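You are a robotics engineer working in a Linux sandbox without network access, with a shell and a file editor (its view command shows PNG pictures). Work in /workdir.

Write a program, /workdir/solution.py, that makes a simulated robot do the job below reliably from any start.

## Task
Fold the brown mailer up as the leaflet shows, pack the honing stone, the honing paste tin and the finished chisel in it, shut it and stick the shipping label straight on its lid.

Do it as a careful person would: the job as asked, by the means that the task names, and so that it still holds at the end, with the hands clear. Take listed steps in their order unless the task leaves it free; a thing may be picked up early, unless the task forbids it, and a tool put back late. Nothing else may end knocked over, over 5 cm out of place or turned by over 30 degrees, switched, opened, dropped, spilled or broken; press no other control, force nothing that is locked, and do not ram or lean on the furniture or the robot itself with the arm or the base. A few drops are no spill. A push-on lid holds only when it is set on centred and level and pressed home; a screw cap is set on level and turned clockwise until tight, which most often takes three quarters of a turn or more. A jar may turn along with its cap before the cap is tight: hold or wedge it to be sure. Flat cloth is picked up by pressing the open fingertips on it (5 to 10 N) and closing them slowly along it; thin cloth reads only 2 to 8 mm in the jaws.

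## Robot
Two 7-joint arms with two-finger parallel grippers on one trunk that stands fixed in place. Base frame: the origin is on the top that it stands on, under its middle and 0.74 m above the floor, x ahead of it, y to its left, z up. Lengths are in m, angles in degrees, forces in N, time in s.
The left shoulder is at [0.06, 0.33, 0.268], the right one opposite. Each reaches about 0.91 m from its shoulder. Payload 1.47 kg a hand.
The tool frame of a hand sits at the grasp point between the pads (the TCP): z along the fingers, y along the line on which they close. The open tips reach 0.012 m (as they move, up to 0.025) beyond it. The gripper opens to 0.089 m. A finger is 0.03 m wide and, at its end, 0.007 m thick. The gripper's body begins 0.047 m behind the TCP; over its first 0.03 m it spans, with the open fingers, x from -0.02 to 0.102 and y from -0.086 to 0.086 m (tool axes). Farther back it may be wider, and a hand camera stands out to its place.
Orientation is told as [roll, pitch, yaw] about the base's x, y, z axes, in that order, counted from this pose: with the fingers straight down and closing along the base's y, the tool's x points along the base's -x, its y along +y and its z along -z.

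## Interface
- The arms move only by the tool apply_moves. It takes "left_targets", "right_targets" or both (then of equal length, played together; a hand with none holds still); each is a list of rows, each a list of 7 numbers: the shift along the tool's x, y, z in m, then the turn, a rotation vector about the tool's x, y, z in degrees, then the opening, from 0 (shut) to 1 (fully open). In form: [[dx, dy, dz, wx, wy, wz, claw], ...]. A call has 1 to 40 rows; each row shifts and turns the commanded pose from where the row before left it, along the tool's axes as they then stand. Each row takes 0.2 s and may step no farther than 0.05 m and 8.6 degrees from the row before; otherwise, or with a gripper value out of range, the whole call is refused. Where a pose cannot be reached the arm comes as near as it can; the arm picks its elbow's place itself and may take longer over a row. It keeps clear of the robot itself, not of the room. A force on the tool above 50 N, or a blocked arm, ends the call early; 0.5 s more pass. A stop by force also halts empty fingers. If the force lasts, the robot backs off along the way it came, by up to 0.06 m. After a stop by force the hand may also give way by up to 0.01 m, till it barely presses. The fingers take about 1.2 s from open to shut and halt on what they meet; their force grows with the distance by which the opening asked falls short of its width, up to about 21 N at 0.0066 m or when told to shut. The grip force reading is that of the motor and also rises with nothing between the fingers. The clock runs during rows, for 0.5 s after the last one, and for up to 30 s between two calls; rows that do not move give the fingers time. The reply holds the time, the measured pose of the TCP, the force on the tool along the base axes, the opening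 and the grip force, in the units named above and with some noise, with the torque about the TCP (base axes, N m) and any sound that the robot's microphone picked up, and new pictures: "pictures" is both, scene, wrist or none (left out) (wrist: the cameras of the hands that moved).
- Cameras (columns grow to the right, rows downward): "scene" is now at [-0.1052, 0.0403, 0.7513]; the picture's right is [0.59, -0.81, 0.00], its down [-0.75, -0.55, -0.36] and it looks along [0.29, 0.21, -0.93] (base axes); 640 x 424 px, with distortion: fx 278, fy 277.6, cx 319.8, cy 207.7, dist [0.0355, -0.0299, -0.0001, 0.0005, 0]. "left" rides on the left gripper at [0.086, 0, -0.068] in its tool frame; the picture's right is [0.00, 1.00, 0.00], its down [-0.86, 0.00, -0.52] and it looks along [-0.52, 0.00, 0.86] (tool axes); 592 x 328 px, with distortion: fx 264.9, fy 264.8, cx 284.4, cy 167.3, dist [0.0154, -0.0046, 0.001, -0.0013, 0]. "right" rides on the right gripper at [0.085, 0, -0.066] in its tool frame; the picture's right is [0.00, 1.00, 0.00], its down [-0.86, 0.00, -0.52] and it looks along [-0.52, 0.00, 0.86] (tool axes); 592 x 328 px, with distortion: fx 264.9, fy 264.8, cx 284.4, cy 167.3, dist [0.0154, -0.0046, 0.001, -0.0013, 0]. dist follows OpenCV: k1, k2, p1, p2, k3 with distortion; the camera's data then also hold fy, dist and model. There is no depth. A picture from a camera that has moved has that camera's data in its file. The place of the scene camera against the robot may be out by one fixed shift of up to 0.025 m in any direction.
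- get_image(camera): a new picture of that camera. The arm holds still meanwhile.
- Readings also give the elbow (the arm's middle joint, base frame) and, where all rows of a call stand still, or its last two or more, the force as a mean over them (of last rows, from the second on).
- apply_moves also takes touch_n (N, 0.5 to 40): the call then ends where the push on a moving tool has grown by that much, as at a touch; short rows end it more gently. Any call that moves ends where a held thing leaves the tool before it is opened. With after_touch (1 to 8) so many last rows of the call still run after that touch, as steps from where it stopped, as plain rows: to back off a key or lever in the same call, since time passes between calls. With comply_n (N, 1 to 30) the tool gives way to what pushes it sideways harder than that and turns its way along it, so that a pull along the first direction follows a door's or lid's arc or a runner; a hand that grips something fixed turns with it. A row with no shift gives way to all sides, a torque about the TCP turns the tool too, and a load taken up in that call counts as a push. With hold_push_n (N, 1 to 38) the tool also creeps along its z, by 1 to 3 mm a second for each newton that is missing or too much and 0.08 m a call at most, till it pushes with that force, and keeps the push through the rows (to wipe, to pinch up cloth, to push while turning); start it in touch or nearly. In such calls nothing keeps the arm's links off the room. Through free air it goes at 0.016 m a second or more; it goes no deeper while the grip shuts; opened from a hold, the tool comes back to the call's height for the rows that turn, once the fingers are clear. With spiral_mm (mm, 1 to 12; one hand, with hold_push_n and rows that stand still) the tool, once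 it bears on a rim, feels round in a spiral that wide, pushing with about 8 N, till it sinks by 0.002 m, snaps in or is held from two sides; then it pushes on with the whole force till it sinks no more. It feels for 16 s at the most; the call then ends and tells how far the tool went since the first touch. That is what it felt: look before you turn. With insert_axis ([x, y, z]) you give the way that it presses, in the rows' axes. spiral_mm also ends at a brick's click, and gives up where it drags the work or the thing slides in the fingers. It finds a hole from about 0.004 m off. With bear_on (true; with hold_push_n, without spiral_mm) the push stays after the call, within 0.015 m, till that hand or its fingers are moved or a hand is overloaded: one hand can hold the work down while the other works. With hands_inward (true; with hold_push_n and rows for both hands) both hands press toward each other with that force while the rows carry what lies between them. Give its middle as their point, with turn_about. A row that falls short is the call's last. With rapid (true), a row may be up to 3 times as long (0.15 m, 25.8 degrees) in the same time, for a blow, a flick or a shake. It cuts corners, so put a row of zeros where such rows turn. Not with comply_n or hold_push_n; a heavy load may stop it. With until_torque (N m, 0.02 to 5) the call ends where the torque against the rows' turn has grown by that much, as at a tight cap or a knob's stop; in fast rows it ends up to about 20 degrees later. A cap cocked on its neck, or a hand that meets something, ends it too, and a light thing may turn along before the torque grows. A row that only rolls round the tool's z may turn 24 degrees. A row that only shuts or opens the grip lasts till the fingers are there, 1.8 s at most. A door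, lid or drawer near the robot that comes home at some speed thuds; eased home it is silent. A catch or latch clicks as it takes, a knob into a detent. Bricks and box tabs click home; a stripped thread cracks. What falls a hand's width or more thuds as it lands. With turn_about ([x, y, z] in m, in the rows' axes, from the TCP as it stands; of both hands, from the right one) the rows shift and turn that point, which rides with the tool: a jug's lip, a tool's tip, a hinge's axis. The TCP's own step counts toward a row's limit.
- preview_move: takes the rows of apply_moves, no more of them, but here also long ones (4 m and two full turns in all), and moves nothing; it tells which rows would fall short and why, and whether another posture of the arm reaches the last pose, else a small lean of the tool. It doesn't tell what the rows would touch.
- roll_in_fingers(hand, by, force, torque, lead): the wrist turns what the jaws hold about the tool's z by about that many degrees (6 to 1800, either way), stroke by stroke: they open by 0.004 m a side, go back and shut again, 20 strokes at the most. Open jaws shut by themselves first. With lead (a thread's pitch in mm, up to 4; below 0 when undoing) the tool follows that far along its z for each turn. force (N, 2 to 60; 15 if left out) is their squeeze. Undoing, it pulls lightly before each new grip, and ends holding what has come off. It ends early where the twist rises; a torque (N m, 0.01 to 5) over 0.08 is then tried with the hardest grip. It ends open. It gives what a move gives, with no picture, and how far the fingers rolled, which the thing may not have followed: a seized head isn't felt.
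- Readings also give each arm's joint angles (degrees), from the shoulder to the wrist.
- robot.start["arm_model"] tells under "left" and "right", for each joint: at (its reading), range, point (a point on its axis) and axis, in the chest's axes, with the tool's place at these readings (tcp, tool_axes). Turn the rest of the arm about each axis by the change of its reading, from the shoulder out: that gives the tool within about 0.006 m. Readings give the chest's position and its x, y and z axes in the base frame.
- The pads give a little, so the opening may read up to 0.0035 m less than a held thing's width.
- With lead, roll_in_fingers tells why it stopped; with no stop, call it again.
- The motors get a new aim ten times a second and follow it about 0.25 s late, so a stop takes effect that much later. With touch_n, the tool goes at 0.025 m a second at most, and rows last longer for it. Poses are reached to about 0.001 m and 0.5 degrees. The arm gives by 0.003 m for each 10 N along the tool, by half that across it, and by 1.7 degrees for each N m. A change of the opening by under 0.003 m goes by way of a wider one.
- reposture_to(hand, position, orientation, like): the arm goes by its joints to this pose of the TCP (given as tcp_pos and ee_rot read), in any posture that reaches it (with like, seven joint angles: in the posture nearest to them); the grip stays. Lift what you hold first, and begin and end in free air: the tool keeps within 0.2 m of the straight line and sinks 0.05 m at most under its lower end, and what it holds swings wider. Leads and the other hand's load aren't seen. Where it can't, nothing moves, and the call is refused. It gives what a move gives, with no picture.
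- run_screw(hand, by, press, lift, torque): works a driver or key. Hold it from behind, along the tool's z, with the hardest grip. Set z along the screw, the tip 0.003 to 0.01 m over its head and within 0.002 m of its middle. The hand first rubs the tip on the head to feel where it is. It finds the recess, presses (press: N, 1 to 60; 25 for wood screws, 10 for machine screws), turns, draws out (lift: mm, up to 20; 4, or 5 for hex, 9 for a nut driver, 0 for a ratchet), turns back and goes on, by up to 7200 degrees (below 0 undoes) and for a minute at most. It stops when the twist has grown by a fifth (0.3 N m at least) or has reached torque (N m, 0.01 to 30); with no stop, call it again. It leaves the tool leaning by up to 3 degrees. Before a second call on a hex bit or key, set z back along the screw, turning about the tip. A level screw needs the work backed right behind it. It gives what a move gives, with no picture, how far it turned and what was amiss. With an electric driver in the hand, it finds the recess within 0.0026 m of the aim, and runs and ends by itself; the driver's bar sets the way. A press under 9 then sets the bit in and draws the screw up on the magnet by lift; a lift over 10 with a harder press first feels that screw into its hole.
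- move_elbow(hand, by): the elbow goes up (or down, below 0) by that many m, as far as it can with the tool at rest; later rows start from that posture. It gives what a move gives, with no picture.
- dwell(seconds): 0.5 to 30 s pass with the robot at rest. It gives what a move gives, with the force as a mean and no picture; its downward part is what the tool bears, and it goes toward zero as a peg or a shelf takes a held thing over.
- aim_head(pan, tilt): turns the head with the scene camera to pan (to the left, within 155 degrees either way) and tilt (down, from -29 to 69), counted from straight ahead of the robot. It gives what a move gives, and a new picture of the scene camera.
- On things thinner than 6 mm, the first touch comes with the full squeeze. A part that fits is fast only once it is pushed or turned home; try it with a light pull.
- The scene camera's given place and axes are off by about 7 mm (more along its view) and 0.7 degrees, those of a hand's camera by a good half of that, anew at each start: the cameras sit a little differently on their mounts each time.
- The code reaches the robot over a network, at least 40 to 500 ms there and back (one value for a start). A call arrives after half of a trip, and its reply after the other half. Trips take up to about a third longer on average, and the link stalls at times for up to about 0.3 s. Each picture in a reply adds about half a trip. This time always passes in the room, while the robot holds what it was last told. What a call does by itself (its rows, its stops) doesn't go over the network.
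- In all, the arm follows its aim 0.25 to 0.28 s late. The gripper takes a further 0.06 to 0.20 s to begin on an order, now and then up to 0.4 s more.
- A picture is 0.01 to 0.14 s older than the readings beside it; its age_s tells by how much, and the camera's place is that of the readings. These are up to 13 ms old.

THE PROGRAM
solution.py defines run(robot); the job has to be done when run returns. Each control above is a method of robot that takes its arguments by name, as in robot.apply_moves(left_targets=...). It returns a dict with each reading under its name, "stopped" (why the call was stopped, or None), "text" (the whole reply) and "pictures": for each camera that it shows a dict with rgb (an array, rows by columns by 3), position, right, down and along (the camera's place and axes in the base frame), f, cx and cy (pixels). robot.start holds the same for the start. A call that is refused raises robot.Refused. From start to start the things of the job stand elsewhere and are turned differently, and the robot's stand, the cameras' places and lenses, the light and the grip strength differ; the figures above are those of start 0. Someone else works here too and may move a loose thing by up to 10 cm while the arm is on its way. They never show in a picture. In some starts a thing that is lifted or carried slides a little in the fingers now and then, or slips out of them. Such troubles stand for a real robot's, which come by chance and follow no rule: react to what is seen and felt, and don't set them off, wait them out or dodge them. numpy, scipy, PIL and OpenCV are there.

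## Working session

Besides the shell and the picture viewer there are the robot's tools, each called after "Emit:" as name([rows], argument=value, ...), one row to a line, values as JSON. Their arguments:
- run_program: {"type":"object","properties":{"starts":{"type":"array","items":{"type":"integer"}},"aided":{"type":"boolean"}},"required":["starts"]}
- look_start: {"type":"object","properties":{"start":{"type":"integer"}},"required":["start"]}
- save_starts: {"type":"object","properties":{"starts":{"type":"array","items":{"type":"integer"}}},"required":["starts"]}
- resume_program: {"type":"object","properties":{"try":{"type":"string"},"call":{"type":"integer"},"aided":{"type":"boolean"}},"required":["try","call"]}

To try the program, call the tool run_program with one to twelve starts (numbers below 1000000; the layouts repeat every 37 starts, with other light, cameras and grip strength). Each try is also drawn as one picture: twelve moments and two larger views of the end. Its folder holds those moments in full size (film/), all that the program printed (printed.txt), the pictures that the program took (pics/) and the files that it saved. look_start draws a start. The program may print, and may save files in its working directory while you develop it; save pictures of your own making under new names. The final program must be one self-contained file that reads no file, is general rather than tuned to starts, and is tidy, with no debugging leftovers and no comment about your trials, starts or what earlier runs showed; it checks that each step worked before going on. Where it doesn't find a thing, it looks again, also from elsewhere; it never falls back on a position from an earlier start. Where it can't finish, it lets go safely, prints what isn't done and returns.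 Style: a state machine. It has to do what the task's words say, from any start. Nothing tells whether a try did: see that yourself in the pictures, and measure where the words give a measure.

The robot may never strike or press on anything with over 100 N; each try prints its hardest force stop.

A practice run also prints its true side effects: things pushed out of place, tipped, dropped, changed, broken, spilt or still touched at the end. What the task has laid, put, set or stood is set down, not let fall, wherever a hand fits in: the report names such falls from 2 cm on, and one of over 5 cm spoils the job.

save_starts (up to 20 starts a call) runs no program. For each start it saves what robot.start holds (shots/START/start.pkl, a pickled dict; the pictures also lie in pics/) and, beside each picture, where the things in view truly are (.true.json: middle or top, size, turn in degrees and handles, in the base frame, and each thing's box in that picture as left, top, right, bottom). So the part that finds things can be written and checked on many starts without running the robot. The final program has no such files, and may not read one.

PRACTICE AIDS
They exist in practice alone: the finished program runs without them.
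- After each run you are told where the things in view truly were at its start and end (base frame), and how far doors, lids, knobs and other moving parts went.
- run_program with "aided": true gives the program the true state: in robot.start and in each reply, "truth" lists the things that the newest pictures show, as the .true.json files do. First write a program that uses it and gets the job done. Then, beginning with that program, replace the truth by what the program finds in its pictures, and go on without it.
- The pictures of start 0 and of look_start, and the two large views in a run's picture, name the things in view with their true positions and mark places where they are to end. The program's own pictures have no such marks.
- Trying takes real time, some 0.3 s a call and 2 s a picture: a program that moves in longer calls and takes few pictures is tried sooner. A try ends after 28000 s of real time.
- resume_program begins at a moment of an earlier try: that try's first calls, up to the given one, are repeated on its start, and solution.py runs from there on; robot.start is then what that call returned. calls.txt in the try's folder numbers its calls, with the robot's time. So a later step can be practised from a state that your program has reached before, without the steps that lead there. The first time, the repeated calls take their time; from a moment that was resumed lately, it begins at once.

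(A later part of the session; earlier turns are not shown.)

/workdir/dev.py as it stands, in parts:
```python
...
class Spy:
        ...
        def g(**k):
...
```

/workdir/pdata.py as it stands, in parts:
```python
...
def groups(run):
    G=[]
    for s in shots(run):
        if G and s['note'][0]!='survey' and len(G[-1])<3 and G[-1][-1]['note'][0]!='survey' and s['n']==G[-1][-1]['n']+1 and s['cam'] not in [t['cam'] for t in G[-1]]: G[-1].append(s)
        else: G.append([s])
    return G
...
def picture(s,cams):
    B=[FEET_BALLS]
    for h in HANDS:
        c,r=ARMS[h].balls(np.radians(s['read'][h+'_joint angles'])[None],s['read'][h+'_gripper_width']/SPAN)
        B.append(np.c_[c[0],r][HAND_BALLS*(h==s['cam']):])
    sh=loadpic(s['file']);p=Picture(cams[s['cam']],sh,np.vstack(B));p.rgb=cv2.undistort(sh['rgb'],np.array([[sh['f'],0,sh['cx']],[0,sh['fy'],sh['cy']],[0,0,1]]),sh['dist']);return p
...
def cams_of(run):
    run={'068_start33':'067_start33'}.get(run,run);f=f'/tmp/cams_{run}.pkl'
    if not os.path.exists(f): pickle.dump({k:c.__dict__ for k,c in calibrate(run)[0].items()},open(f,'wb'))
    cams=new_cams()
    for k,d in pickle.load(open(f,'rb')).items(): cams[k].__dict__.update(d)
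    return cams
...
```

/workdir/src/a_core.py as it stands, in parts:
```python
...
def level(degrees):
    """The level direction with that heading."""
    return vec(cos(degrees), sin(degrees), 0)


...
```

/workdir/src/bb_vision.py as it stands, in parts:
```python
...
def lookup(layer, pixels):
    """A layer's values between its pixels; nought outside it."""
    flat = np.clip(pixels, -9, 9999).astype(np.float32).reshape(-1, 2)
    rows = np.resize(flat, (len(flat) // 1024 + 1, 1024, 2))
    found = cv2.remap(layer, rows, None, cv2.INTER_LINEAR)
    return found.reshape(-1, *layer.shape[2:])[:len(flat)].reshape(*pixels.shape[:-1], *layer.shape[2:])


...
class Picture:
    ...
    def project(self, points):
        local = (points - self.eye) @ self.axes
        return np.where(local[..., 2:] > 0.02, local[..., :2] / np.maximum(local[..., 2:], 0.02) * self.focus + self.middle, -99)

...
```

```bash
cd /workdir; cat src/g_pack.py dev.py
```

```text
# ---------------------------------------------------------------- packing and shutting

STONE, TIN, CHISEL = ITEMS = "honing stone", "honing paste tin", "finished chisel"
SIZES = {STONE: (0.1, 0.028, 0.017), TIN: (0.051, 0.051, 0.018), CHISEL: (0.17, 0.024, 0.02)}
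BERTHS = {STONE: (0.004, -0.044), TIN: (-0.031, 0.032), CHISEL: (0.008, 0.0)}       # where their middles are set down
HANDLE = 0.025                      # from the chisel's middle back to where its handle is held
TIP_HEIGHT = 0.007                  # of the fingertips over the foot of what they hold


class Item:
    """One of the things to pack: the middle of its foot, and the heading of its length (the chisel's blade)."""

    def __init__(self, name, centre, facing):
        self.name, self.centre, self.facing = name, vec(*centre), facing
        self.along, (self.length, self.width, self.height) = level(facing), SIZES[name]

    def points(self):
        rim = [self.width / 2 * level(a) for a in range(0, 360, 45)] if self.name == TIN else [
            x * self.length * self.along + y * self.width * np.cross(UP, self.along)
            for x in np.linspace(-0.5, 0.5, 9) for y in (-0.5, 0.5)]
        return self.centre + rim + self.height * UP

    def grip(self, camera, lean, spare=0.0):
        """A hand on it, with its camera toward that heading and leaning that way."""
        spot = self.centre - HANDLE * self.along * (self.name == CHISEL) - 0.008 * sin(lean) * level(camera)
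        tip = spot + max(TIP_HEIGHT, 0.004 + 0.015 * sin(abs(lean))) * UP
        place, axes, snug = tip_at(tip, tool_axes(level(camera), level(camera), lean), self.width / SPAN)
        return place, axes, snug + spare

    def cameras(self):
        return range(0, 360, 30) if self.name == TIN else (self.facing, self.facing + 180)


def crossing(hand, item):
    """The cost of reaching over to the other arm's side."""
    return 0.7 * max(0, -side_of(hand) * item.centre[1])


def berthed(box, name, facing):
    return Item(name, box.at(*BERTHS[name], CARD), box.facing + facing)


class Packing:
    """Puts the three things into the tray and shuts the lid."""

    def grip_costs(self, hand, waypoints, name, others=()):
        """How awkward each of these grips on that item is, among the rest."""
        about = self.rig.surroundings(self.feeder_points(), column(*SHOULDER[other(hand)][:2], 0.12, 0.45), *others)
        costs = np.min([self.awkwardness(hand, waypoints, about, 0.01, swivel)[0] + 0.002 * abs(swivel) for swivel in (0, 25, -25)], 0)
        rest = spatial.cKDTree(np.vstack([item.points() for item in self.items.values() if item.name != name]))
        fingers = hand_points(waypoints[0][2])[::3]
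        return costs + [40 * max(0, 0.005 - rest.query(place + fingers @ axes.T)[0].min()) for place, axes, _ in waypoints]

    def plan_packing(self, item):
        """The ways to take an item straight to its berth, the best first: cost, hand, both grips and the berth."""
        box, lean, options = self.box, 10 * (item.name == TIN), []
        for camera in item.cameras():
            for facing in (90, -90) if item.name == STONE else (90,):
                goal = berthed(box, item.name, facing)
                laid = box.facing if item.name == TIN else goal.facing + camera - item.facing
                options.append((item.grip(camera, lean, 0.28), goal.grip(laid, lean, 0.1), goal))
        plans = []
        for hand in HANDS:
            costs = self.grip_costs(hand, [option[0] for option in options], item.name, [box.points()])
            costs += self.awkwardness(hand, [option[1] for option in options], spatial.cKDTree(TRUNK), 0.004)[0]
            plans += [(cost + crossing(hand, item), hand, *option) for cost, option in zip(costs, options)]
        return sorted((plan for plan in plans if plan[0] < 0.5 + 0.3 * self.tries["pack", item.name]), key=lambda plan: plan[0])

    def plan_shifting(self, item):
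        """The same for taking it to a place where it is out of the way and easy to take up again."""
        options = [(camera, lean) for camera in item.cameras() for lean in (0, 15, -15, 28, -30, -45)]
        depots, trunk, plans = self.depots(item), self.rig.surroundings(), []
        if not depots:
            raise Failed("there is no free place for the " + item.name)
        again = np.min([self.awkwardness(hand, [depot.grip(depot.facing + way, 0, 0.28) for depot in depots], trunk, 0.02)[0]
                        + [crossing(hand, depot) for depot in depots] for hand in HANDS for way in (0, 180)], axis=0)
        for hand in HANDS:
            costs = self.grip_costs(hand, [item.grip(*option, 0.28) for option in options], item.name, [self.standing_points()])
            costs += [0.004 * abs(lean) + crossing(hand, item) for _, lean in options]
            for choice in np.argsort(costs)[:2]:
                camera, lean = options[choice]
                laid = [depot.grip(depot.facing + camera - item.facing, lean, 0.15) for depot in depots]
                total = costs[choice] + again + self.awkwardness(hand, laid, trunk, 0.02)[0]
                total += [0.3 * np.linalg.norm(depot.centre - item.centre) + crossing(hand, depot) for depot in depots]
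                plans.append((total.min(), hand, item.grip(camera, lean, 0.28), laid[total.argmin()], depots[total.argmin()]))
        return sorted(plans, key=lambda plan: plan[0])

    def hover(self, plans):
        """Brings a hand over an item by the first of these plans that has a free way, and gives that plan."""
        for plan in plans[:4]:
            _, hand, grip, *_ = plan
            self.stand_by(other(hand))
            try:
                self.reach(hand, "air", [moved(grip, 0.045 * UP), grip], back=0.03)
                return plan
            except NoWay:
                continue
        raise NoWay("no hand gets at an item")

    def take(self, name, planner):
        """Takes an item up, following it if it is moved meanwhile. Gives the hand, and where hand and item are to go."""
        rig = self.rig
        for _ in range(5):
            item = self.items[name]
            _, hand, (place, axes, grip), laid, goal = self.hover(planner(item))
            seen = self.find(name, hand)
            if np.linalg.norm(seen.points() - item.points(), axis=1).max() > 0.012 and name != TIN or \
                    np.linalg.norm(seen.centre - item.centre) > 0.012:
                continue
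            shift, swing = seen.centre - item.centre, turn(UP, (name != TIN) * wrap(seen.facing - item.facing, 180))
            place, axes = turned((place + shift, axes), seen.centre, swing)
            rig.move(hand, [(place + 0.024 * UP, axes)])
            if not rig.move(hand, [(place,)], step=0.005, touch_n=4):
                self.engage(hand, name, grip, 0.05)
                rig.set_grip(hand, 0)
                if abs(rig.width(hand) - item.width) < 0.007:
                    rig.load[hand] = (seen.points() - seen.height / 2 * UP - place) @ axes
                    del self.items[name]
                    self.note_obstacles()
                    rig.shift(hand, 0.035 * UP, carrying=True)
                    return hand, laid, goal
            self.let_go(hand)
            self.find(name, hand)
        raise Failed("the " + name + " could not be taken up")

    def set_down(self, hand, waypoint, goal):
        rig, (place, _, grip) = self.rig, waypoint
        rig.move(hand, [(place + 0.014 * UP,)], step=0.03, carrying=True)
        rig.move(hand, [(place - 0.004 * UP,)], step=0.004, touch_n=3, carrying=True)
        rig.set_grip(hand, grip)
        rig.load[hand] = np.zeros((0, 3))
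        self.engage(hand, "air", back=0.02)
        rig.shift(hand, 0.04 * UP, step=0.02)
        self.items[goal.name] = goal

    def shift_aside(self, name):
        hand, laid, goal = self.take(name, self.plan_shifting)
        self.go(hand, (laid[0] + 0.035 * UP, laid[1], 0), [laid], carrying=True)
        self.set_down(hand, laid, goal)
        self.find(name, hand)

    def pack(self, name):
        rig = self.rig
        self.bring("finish")
        self.stand_by(*self.busy)
        try:
            hand, (place, axes, grip), goal = self.take(name, self.plan_packing)
        except NoWay:
            return self.shift_aside(name)
        forward = (0.04 - BERTHS[name][0]) * self.box.x
        self.go(hand, (place + forward + 0.085 * UP, axes, 0), [(place,)], carrying=True)
        rig.move(hand, [(place + 0.08 * UP,)], step=0.03, carrying=True)
        self.set_down(hand, (place, axes, grip), goal)
        rig.move(hand, [(place + forward + 0.08 * UP,)])
        self.find(name, hand)
        self.look()

    def push_stone_back(self):
        """Makes room for the chisel."""
        rig, box = self.rig, self.box
        hand = next(iter(self.busy), near_hand(box.centre[1]))
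        y, axes = box.local(self.items[STONE].centre)[1] + 0.004, tool_axes(box.x)
        self.stand_by(other(hand))
        self.reach(hand, "air", [tip_at(box.at(x, y, z), axes, 0.3) for x, z in ((0.039, 0.09), (-0.014, 0.01))], back=0.02)
        rig.move(hand, [tip_at(box.at(0.039, y, 0.03), axes, 0.3)])
        rig.move(hand, [tip_at(box.at(x, y, 0.01), axes, 0.3) for x in (0.039, -0.014)], step=0.012)
        rig.move(hand, [tip_at(box.at(x, y, z), axes, 0.3) for x, z in ((-0.005, 0.012), (0.035, 0.09))])
        self.items[STONE] = Item(STONE, box.at(-0.043, y - 0.004, CARD), box.facing + 90)
        self.find(STONE, hand)

    def shut(self):
        """One fingertip leads the tuck down behind the front wall; the other comes to bear on the lid and takes it home."""
        if self.box.folds["lid"] < 10:
            self.bring("finish")
        rig, side = self.rig, self.places["finish"][1]
        hand, stop = near_hand(side), near_hand(-side)
        self.stand_by(hand, stop)
        box = self.look()
        way = lowering_path(box, side)
        self.reach(hand, "tuck", [*way, on_lid(box, side, 0, 12, 0.65)])
        rig.move(hand, way, step=0.025)
        lowered = {"back": 86, "lid": max(38, box.folds["lid"] + 12), "tuck": 76}
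        box = self.look(lowered)
        self.reach(stop, "back wall", [backstop(box, -side, 0.02), backstop(box, -side, 0)], back=0.08)
        rig.move(stop, [backstop(box, -side, 0)], step=0.006)
        box = self.look()
        for spare in (0.004, 0.007, 0.01):
            way = entering_path(box.folded(lowered), side, spare)
            rig.move(hand, way[1 if spare < 0.005 else 8:11], step=0.02)
            if not rig.move(hand, way[11:], step=0.01, touch_n=8):
                break
        else:
            rig.move(hand, way[10::-1] + lowering_path(box, side)[:1], step=0.02)
            raise Failed("the tuck met the front wall")
        rig.move(hand, [on_lid(box, side, *at) for at in keyframes([(20, 28, 0.47), (18, 18, 0.65), (10, 14, 0.65)], 7)], step=0.01)
        rig.move(hand, [on_lid(box, side, -4, 12, 0.65)], step=0.004, touch_n=14)
        self.let_go(hand)
        rig.move(stop, [backstop(box, -side, 0.015)])
        self.box = box.folded(SHUT)
        self.stand_by(stop, hand)
        self.look({name: SHUT[name] for name in ("back", "lid", "tuck")})
"""dev harness: loads src/*.py into one namespace, adds logging + truth"""
import sys, glob, time, pickle, os
for f in sorted(glob.glob('/workdir/src/*.py')): exec(compile(open(f).read(),f,'exec'),globals())
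np.set_printoptions(precision=4,suppress=True,linewidth=220)
TRUTH={};REC=[]
class Spy:
    def __init__(s,robot):
        s._r=robot;REC.append(('start',{},{a:b for a,b in robot.start.items() if a not in('pictures','truth','text')}));s.start=robot.start;s.Refused=robot.Refused;s.n=0;s.take(robot.start);s.quiet=False
    def take(s,rep):
        for t in rep.get('truth') or []: TRUTH[t['name'].replace('brown mailer ','')]=t
    def __getattr__(s,name):
        f=getattr(s._r,name)
        def g(**k):
            s.n+=1;rep=f(**k);s.take(rep);REC.append((name,k,{a:b for a,b in rep.items() if a not in('pictures','truth','text')}));pickle.dump(REC,open('rec.pkl','wb'))
            fr=sys._getframe(1);names=[]
            while fr:
                if fr.f_code.co_name not in('call','play','together','move','shift','run','<lambda>','<module>','g') and ('/workdir' in fr.f_code.co_filename or 'solution' in fr.f_code.co_filename): names.append(f'{fr.f_code.co_name}:{fr.f_lineno}')
                fr=fr.f_back
            hs=[h for h in HANDS if h+'_targets' in k or k.get('hand')==h or np.linalg.norm(rep.get(h+'_wrist_force',0))>2.5]
            extra=[l for l in rep['text'].split('\n') if not l.startswith(('left_','right_','time_s','chest','head','left joints','right joints','truth'))]
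            ex=' | '.join(extra).replace("the force on the tool changed by as much as was asked; the commanded pose now lies on the row's line, as far along as the tool got",'touch')[:230]
            o=f"#{s.n} {rep.get('time_s',0):.0f}s {'<'.join(names[:2])} {name if name!='apply_moves' else ''}"
            for h in hs: o+=f" {h[0]}{np.round(np.array(rep[h+'_tcp_pos'])*1e3,1)} F={rep[h+'_wrist_force']} w={rep[h+'_gripper_width']*1e3:.1f}"+(f" T={rep[h+'_ft_torque']} q={np.round(rep[h+'_joint angles']).astype(int)}" if VERB[0] else '')+(f" ELBOW{rep[h+'_elbow'][2]:.2f}" if rep[h+'_elbow'][2]<0.3 else '')
            if rep.get('truth'):
                T=rep['truth'];o+=' '+str({SHORT(t['name']):t['now'] for t in T if 'now' in t and abs(t['now'])>0.9})+str([(t['centre'],t['yaw'],t['tilt']) for t in T if t['name']=='brown mailer'])
            print(o,ex);return rep
        return g
VERB=[0]
def SHORT(n): return n.replace('brown mailer ','').replace('right ','+').replace('left ','-').replace(' wall','')
def log(): sys.stdout=open('log.txt','w',buffering=1)
def true_box():
    t=TRUTH['brown mailer'];R=turn(UP,t['yaw']-90);return vec(t['centre'][0],t['centre'][1],0),R[:,0],R[:,1]
def start_no(): return int(os.getcwd().split('start')[-1].split('_')[0].split('/')[0])
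def ang(n): return TRUTH[n]['now']
TNAME={'front':'front wall','back':'back wall','lid':'lid','tuck':'tuck flap'}
for _s,_n in((1,'right'),(-1,'left')):
    for _k,_v in(('front ear','front ear'),('back ear','back ear'),('outer','outer wall'),('top','wall top'),('inner','inner wall'),('wing','lid wing')): TNAME[_k,_s]=_n+' '+_v
def true_mailer(things,old=None):
    T={t['name'].replace('brown mailer ',''):t for t in things}
    b=T.get('brown mailer')
    folds=dict(old.folds) if old else {}
    for k,v in TNAME.items():
        if v in T: folds[k]=T[v]['now']
    if b is None and old is None: return None
    x0=[*b['centre'][:2],b['yaw']-90] if b else [*old.centre[:2],old.facing]
    def res(p):
        m=Mailer(p[:2],p[2],folds);o=[(p[0]-x0[0])*(1 if b else .01),(p[1]-x0[1])*(1 if b else .01),(p[2]-x0[2])*(.001 if b else 1e-5)]
        for k,v in TNAME.items():
            if v in T:
                R,sh=m.frame(PANELS[k][0]);out=R@PANELS[k][2];d=vec(*T[v]['pivot'])-(R@PANELS[k][1]+sh)
                if PANELS[k][0]=='base' or k[0] in('top','inner'): o+=list(d[:2])
                else: ax=np.cross(out,R[:,2]);o+=list((d-ax*(d@ax))[:2]*0.5)
        return o
    p=optimize.least_squares(res,x0,x_scale=[.001,.001,.3]).x
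    return Mailer(p[:2],p[2],folds)
EDGE=[.405,.432,.48,.489,.426,.399,.372,.48,.354,.474,.489,.387,.435,.48,.381,.372,.435,.354,.399,.351,.411,.387,.381,.489,.432,.375,.36,.432,.369,.423,.441,.429,.351,.471,.432,.408,.42]
YMIN=[.72-.005*v for v in (226,255,277,213,232,305,305,228,242,274,265,262,226,305,305,228,305,232,270,320,300,320,230,305,305,305,232,262,222,305,262,222,305,228,228,262,228)]
def table_of(n): n%=37;return vec(EDGE[n],YMIN[n]+.01,YMIN[n]+1.2)
def item_of(t): return Item(t['name'],(t['centre'][0],t['centre'][1],max(0,t['centre'][2]-SIZES[t['name']][2]/2-.0005)),t['yaw'])
class Saving:
    def begin(s,name):
        n=s.rig.robot.n+getattr(s,'n0',0);print('STEP',name,'after call',n)
        d={k:v for k,v in s.__dict__.items() if k not in('rig',)};d['_rig']=(s.rig.aim,s.rig.grip,s.rig.loaded,s.rig.load,{k:v for k,v in s.rig.reply.items() if k!='pictures'})
        d['tries']={**s.tries,name:s.tries[name]-1};d['n0']=n
        try: os.makedirs('states',exist_ok=True);pickle.dump(d,open(f'states/{n}.pkl','wb'))
        except Exception as e: print('nosave',e)
    @classmethod
    def load(c,robot,run,n):
        s=c.__new__(c);d=pickle.load(open(f'/workdir/runs/{run}/states/{n}.pkl','rb'));rg=d.pop('_rig');robot.start={**rg[4],**robot.start}
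        s.__dict__.update(d);s.rig=Rig(robot);s.rig.edge=s.table[0] if s.table is not None else .5;s.rig.aim,s.rig.grip,s.rig.loaded,s.rig.load=rg[:4]
        if s.box: s.note_obstacles()
        return s
class Aided(Saving,Job):
    """uses the truth; takes the pictures that the real program will have"""
    MOST_TRIES=3
    def snap(s,*cams):
        for c in cams:
            rep=s.rig.call('get_image',camera=c);things=rep['truth'];s.box=true_mailer(things,s.box)
            for t in things:
                if t['name'] in ITEMS and (t['name'] in s.items or not s.places): s.items[t['name']]=item_of(t)
                if t['name']=='shipping label':
                    s.label=(vec(*t['centre']),t['yaw']-90);s.label_truth=t
                    if not s.places: s.feeder=s.label
            SHOTS.append((s.rig.robot.n,c,{k:v for k,v in s.rig.reply.items() if k not in('pictures','truth','text')},things,getattr(s,'note',None)))
        pickle.dump(SHOTS,open('shots.pkl','wb'))
    def look(s,expected=None):
        s.note=('look',s.box.centre,s.box.facing,s.box.folds,expected,dict(s.busy))
        if expected: s.box=s.box.folded(expected)
        s.snap('scene',*HANDS);s.note_obstacles();return s.box
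    def find(s,name,hand):
        s.note=('find',name,hand);s.snap(hand,'scene',other(hand));s.note_obstacles();return s.items[name]
    def find_label(s,hand):
        s.note=('label',hand);s.snap(hand,'scene',other(hand));t=s.label_truth
        print('   label',(s.box.local(vec(*t['centre']))*1e3).round(0),t['yaw']-90-s.box.facing,t['tilt'],t['foot_top_z']);return s.label
    def survey(s):
        rig=s.rig;s.table=table_of(start_no());rig.edge=s.table[0];s.box=true_mailer(rig.robot.start['truth'])
        rig.call('aim_head',pan=0,tilt=69)
        rig.keep_off(np.array([(x,y,.09) for x in np.arange(0,.5,.04) for y in np.arange(-.8,.8,.04)]))
        s.note=('survey',)
        for hand in sorted(HANDS,key=lambda h:-side_of(h)*rig.pose(h)[0][1]):
            rig.travel(hand,parked(hand));s.snap(hand)
        s.snap('scene')
        for hand in HANDS:
            k=side_of(hand);c=s.box.at(-.04,0)
            for b,d,sl in ((-25,.36,40),(100,.36,25),(40,.3,25)):
                try: rig.travel(hand,view(c,b*k,d,sl));s.snap(hand)
                except Failed as e: print('view',e)
            s.go(hand,parked(hand))
        s.stand_by(*HANDS)
        s.look();t=time.process_time();s.plan_places();print('PLAN',round(time.process_time()-t,1),s.front_side,s.base_lean,s.label_side,plan_text(s))
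SHOTS=[]
def plan_text(s): return ' '.join(f"{k[:2] if isinstance(k,str) else k[0][0]}({v[0].centre[0]:.2f},{v[0].centre[1]:.2f},{v[0].facing:.0f},s{v[1]},{s.costs[k]:.2f})" for k,v in s.places.items())
for _c in (Mailer,Item,Rig,Arm): _c.__module__='dev'
```

```bash
cd /workdir; cat /tmp/ev.py; cat tools/mont.py; cat > /tmp/l.py <<'E'
import sys;sys.path.insert(0,'/workdir')
from pdata import *
for run in ('067_start33','067_start8','067_start19','067_start5','068_start33'):
    G=groups(run);print(run,len(G),' '.join(f"{i}{g[0]['note'][0][0]}" for i,g in enumerate(G)))
E
python /tmp/l.py; ls runs/067_start33 runs/067_start33/pics | head -30
```

```text
import sys;sys.path.insert(0,'/workdir')
from pdata import *
rng=np.random.default_rng(0)
for run in sys.argv[1:]:
    cams=cams_of(run)
    for i,g,old,exp,true in looks(run):
        t=time.process_time();P=[picture(s,cams) for s in g];t1=time.process_time()
        guess=old.folded(exp);box=fit_mailer(guess,P,{n:8 if n in exp else 3 for n in NAMES});v=Shape(box).support(P)
        print(i,g[0]['n'],f'{t1-t:.1f}+{time.process_time()-t1:.1f}s sup {v[0].sum()/max(1,v[1].sum()):.2f}/{v[1].sum():.0f}',diff(box,true),'|',' '.join(f'{sn(n)}={a/b:.1f}' for n,a,b in zip(NAMES,*v) if b>4 and a/b<.1))
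import sys,cv2,numpy as np
def mont(files,out,cols,scale=1.0,labels=None):
    ims=[]
    for i,f in enumerate(files):
        im=cv2.imread(f) if isinstance(f,str) else f
        if scale!=1: im=cv2.resize(im,None,fx=scale,fy=scale,interpolation=cv2.INTER_AREA if scale<1 else cv2.INTER_CUBIC)
        im=im.copy()
        lab=labels[i] if labels else ('/'.join(f.split('/')[-3:]) if isinstance(f,str) else str(i))
        cv2.putText(im,lab,(3,14),0,0.45,(0,0,0),3);cv2.putText(im,lab,(3,14),0,0.45,(0,255,255),1)
        ims.append(im)
    h=max(i.shape[0] for i in ims);w=max(i.shape[1] for i in ims)
    rows=(len(ims)+cols-1)//cols
    M=np.zeros((rows*h,cols*w,3),np.uint8)
    for k,i in enumerate(ims):
        M[k//cols*h:k//cols*h+i.shape[0],k%cols*w:k%cols*w+i.shape[1]]=i
    cv2.imwrite(out,M)
if __name__=='__main__':
    mont(sys.argv[4:],sys.argv[1],int(sys.argv[2]),float(sys.argv[3]))
067_start33 68 0s 1s 2s 3s 4s 5s 6s 7s 8s 9l 10l 11l 12l 13l 14l 15l 16l 17l 18l 19l 20l 21l 22l 23l 24l 25l 26l 27l 28l 29l 30l 31l 32l 33l 34l 35l 36l 37l 38l 39l 40l 41l 42l 43l 44l 45l 46l 47l 48f 49f 50l 51f 52f 53l 54f 55f 56f 57l 58l 59l 60l 61l 62l 63l 64l 65l 66l 67l
067_start8 19 0s 1s 2s 3s 4s 5s 6s 7s 8s 9l 10l 11l 12l 13l 14l 15l 16l 17l 18l
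067_start19 20 0s 1s 2s 3s 4s 5s 6s 7s 8l 9f 10f 11l 12l 13l 14l 15l 16l 17l 18l 19l
067_start5 28 0s 1s 2s 3s 4s 5s 6s 7s 8s 9l 10l 11l 12l 13l 14l 15l 16l 17l 18l 19l 20l 21l 22l 23l 24l 25l 26l 27l
068_start33 10 0l 1l 2l 3l 4l 5l 6l 7l 8l 9l
runs/067_start33:
calls.txt
film
film.png
log.txt
pics
printed.txt
rec.pkl
shots.pkl
solution.py
states

runs/067_start33/pics:
000_left.json
000_left.png
000_right.json
000_right.png
000_scene.json
000_scene.png
001_scene.json
001_scene.png
003_left.json
003_left.png
006_right.json
006_right.png
007_scene.json
007_scene.png
009_left.json
009_left.png
012_left.json
```

```bash
cd /workdir; python - <<'E'
import sys;sys.path.insert(0,'/workdir')
from pdata import *
for run in ('067_start8',):
    G=groups(run);S=[g[0] for g in G if g[0]['note'][0]=='survey'];S+=G[len(S)]
    ims=[cv2.resize(cv2.imread(s['file']),(592,360)) for s in S]
    while len(ims)%3: ims.append(ims[0]*0)
    cv2.imwrite('v/a.png',np.vstack([np.hstack(ims[i:i+3]) for i in range(0,len(ims),3)]))
    print([s['cam'] for s in S])
E
```

```text
['left', 'right', 'scene', 'left', 'left', 'left', 'right', 'right', 'right', 'scene', 'left', 'right']
```

View /workdir/v/a.png

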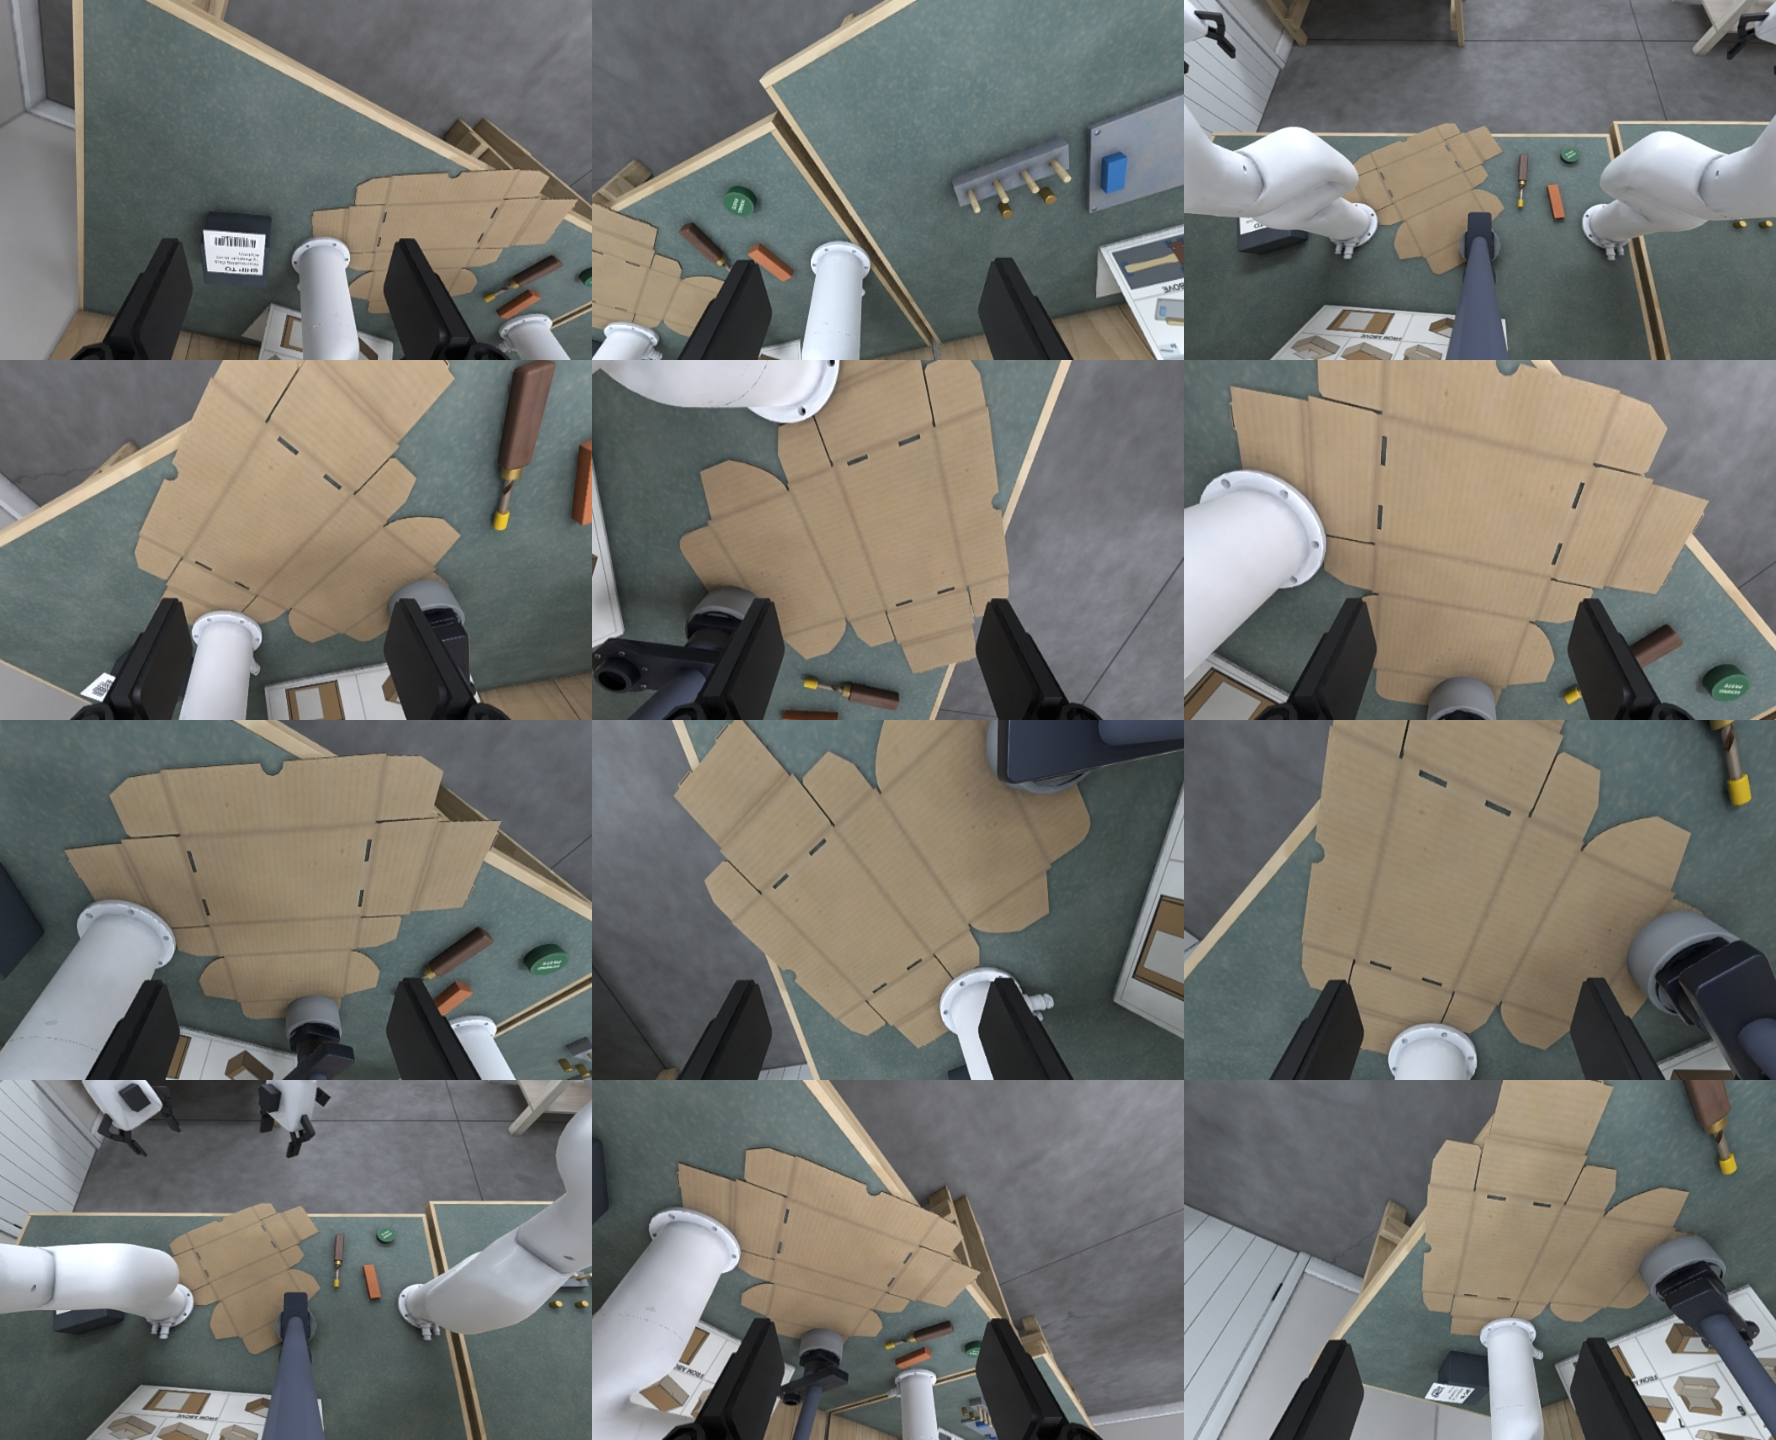

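```bash
cd /workdir; python - <<'E'
import sys;sys.path.insert(0,'/workdir')
from pdata import *
G=groups('067_start33');S=[G[i][0] for i in (48,49,51,52,54,55,56)]+[G[57][0]]
G=groups('068_start33');S+=[G[i][0] for i in (4,6,7,8)]
ims=[cv2.resize(cv2.imread(s['file']),(592,328)) for s in S]
while len(ims)%3: ims.append(ims[0]*0)
cv2.imwrite('v/a.png',np.vstack([np.hstack(ims[i:i+3]) for i in range(0,len(ims),3)]))
print([(s['cam'],s['note'][:2] if s['note'][0]!='look' else '') for s in S])
print([t for t in S[0]['things'] if 'mailer' not in t['name']])
E
```

```text
[('right', ('find', 'honing stone')), ('right', ('find', 'honing stone')), ('right', ('find', 'honing paste tin')), ('right', ('find', 'honing paste tin')), ('right', ('find', 'honing stone')), ('right', ('find', 'finished chisel')), ('right', ('find', 'finished chisel')), ('scene', ''), ('left', ('label', 'left')), ('left', ('label', 'left')), ('left', ('label', 'left')), ('right', ('label', 'right'))]
[{'name': 'honing stone', 'centre': [0.418, -0.334, 0.009], 'size': [0.1, 0.028, 0.017], 'yaw': -102.0, 'tilt': 0, 'foot_top_z': [0.0, 0.017]}, {'name': 'honing paste tin', 'centre': [0.411, -0.218, 0.009], 'size': [0.051, 0.051, 0.018], 'yaw': -25.0, 'tilt': 0, 'foot_top_z': [0.0, 0.018]}, {'name': 'finished chisel', 'centre': [0.256, -0.209, 0.01], 'size': [0.17, 0.024, 0.02], 'yaw': -154.0, 'tilt': 0, 'foot_top_z': [0.0, 0.02]}]
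```

View /workdir/v/a.png

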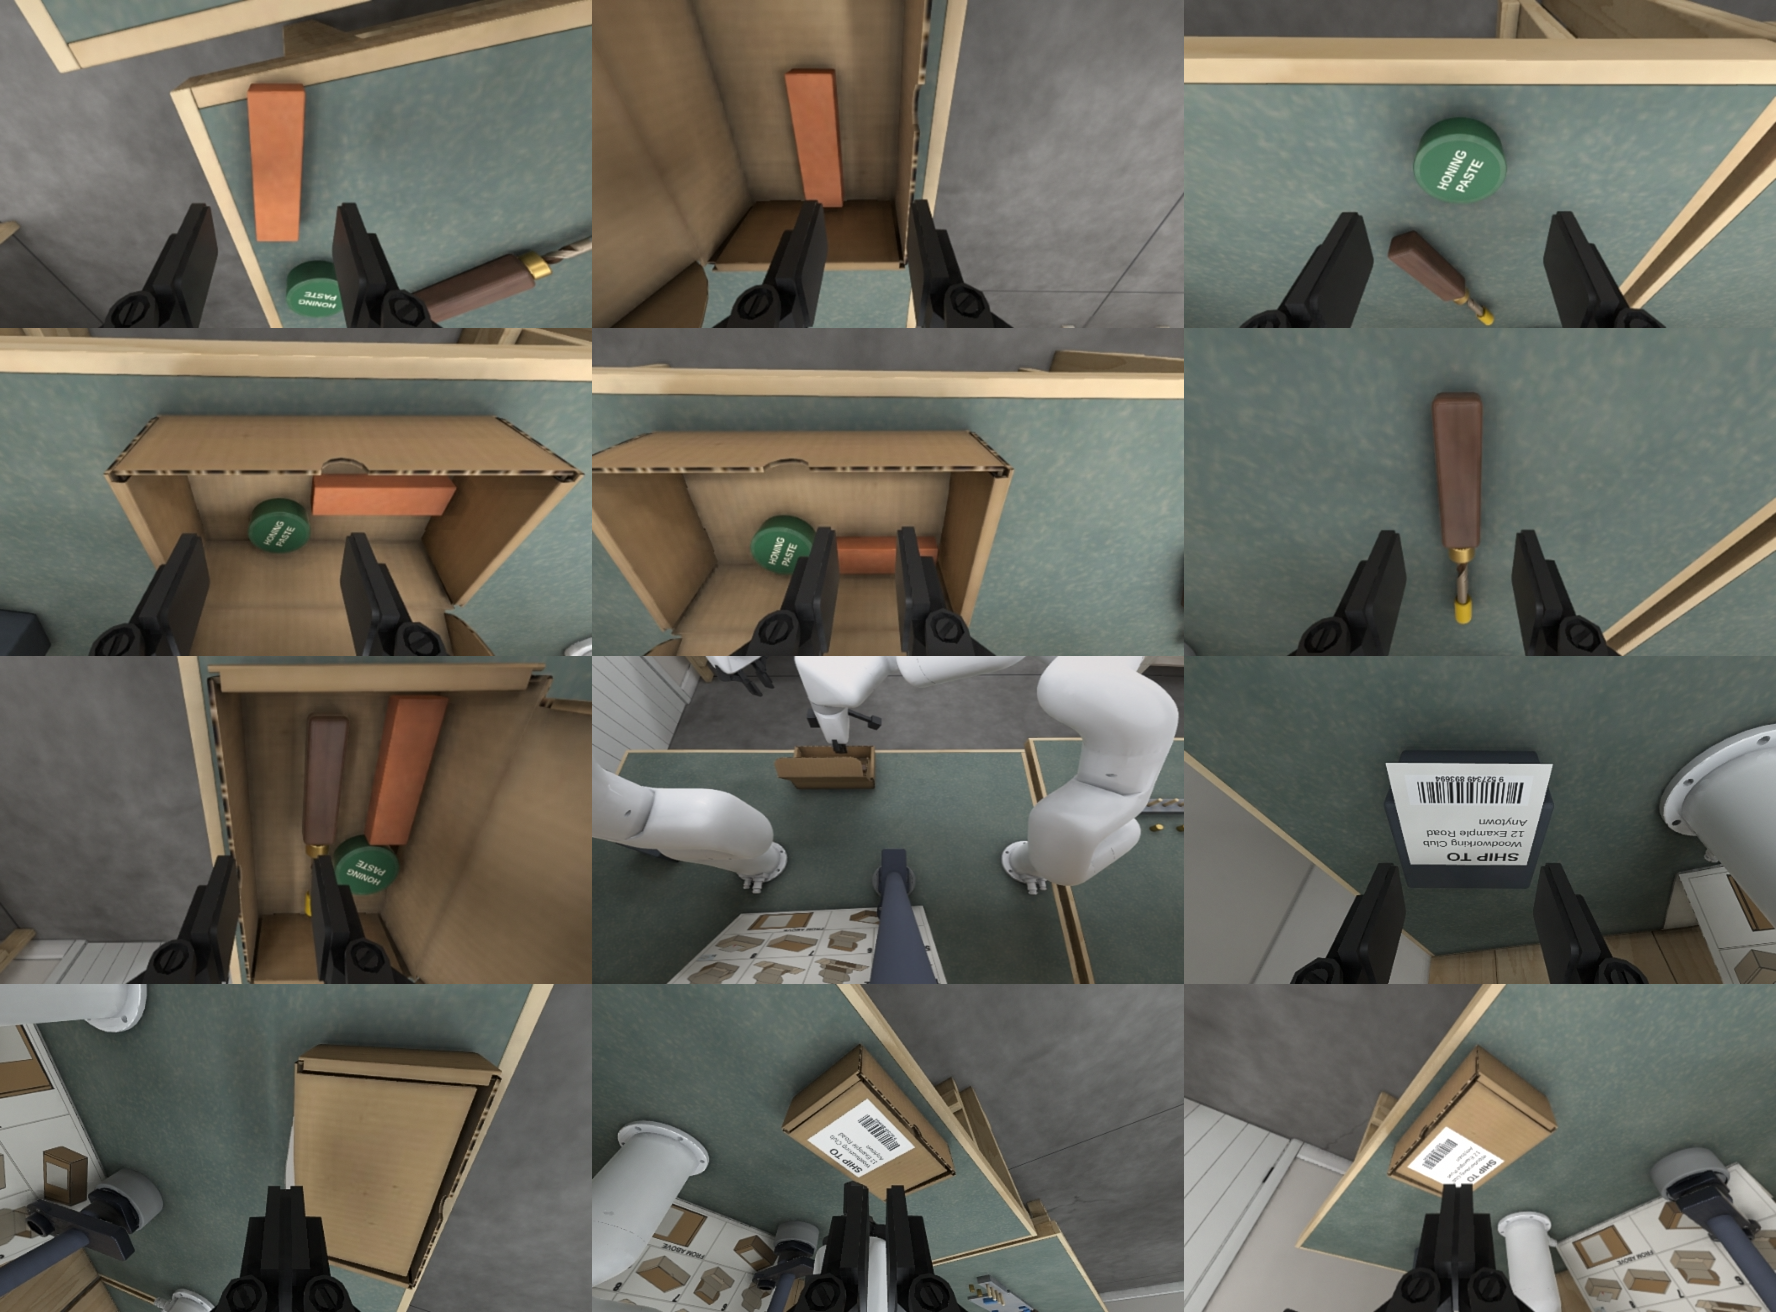

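```bash
cd /workdir; cat > /tmp/geo.py <<'E'
import sys;sys.path.insert(0,'/workdir')
from pdata import *
def rect(p,c,f,z,xs,ys,k=3):
    X,Y=np.meshgrid(np.arange(*xs,1/k)/1e3,np.arange(*ys,1/k)/1e3);P=vec(c[0],c[1],z)+X[...,None]*level(f)+Y[...,None]*level(f+90)
    im=lookup(np.ascontiguousarray(p.rgb[:,:,::-1]),p.project(P)).copy()
    for x in range(-(-xs[0]//20)*20,xs[1],20): cv2.line(im,((x-xs[0])*k,0),((x-xs[0])*k,8),(0,255,255),1);cv2.putText(im,str(x),((x-xs[0])*k-10,20),0,.35,(0,255,255))
    for y in range(-(-ys[0]//20)*20,ys[1],20): cv2.line(im,(0,(y-ys[0])*k),(8,(y-ys[0])*k),(0,255,255),1);cv2.putText(im,str(y),(10,(y-ys[0])*k+3),0,.35,(0,255,255))
    return im
cams=cams_of('067_start33');G=groups('067_start33');s=G[55][0];p=picture(s,cams);t=[t for t in s['things'] if t['name']==CHISEL][0]
a=[rect(p,t['centre'],t['yaw'],z,(-110,110),(-30,30)) for z in (.02,.01)]
G=groups('068_start33');s=G[4][0];p=picture(s,cams);t=[t for t in s['things'] if 'label' in t['name']][0];print(t,[u['name'] for u in s['things'] if 'mailer' not in u['name']]);print(p.eye)
b=[rect(p,t['centre'],t['yaw']-90,z,(-130,90),(-90,90)) for z in (.075,0)]
ims=[np.vstack([a[0],b[0]]),np.vstack([a[1],b[1]])]
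for run,i,j in (('067_start5',3,0),('067_start5',6,0),('067_start19',3,0),('067_start19',5,0)):
    s=groups(run)[i][j];ims.append(cv2.imread(s['file']))
from tools.mont import mont
top=np.hstack(ims[:2]);bot=np.hstack([cv2.resize(i,(330,183)) for i in ims[2:]])
cv2.imwrite('v/a.png',np.vstack([top,bot]))
E
python /tmp/geo.py
```

```text
{'name': 'shipping label', 'centre': [0.162, 0.565, 0.075], 'size': [0.1, 0.1, 0.0], 'yaw': 71.0, 'tilt': 0, 'foot_top_z': [0.074, 0.076]} ['shipping label', 'label feeder']
[0.2908 0.5223 0.212 ]
```

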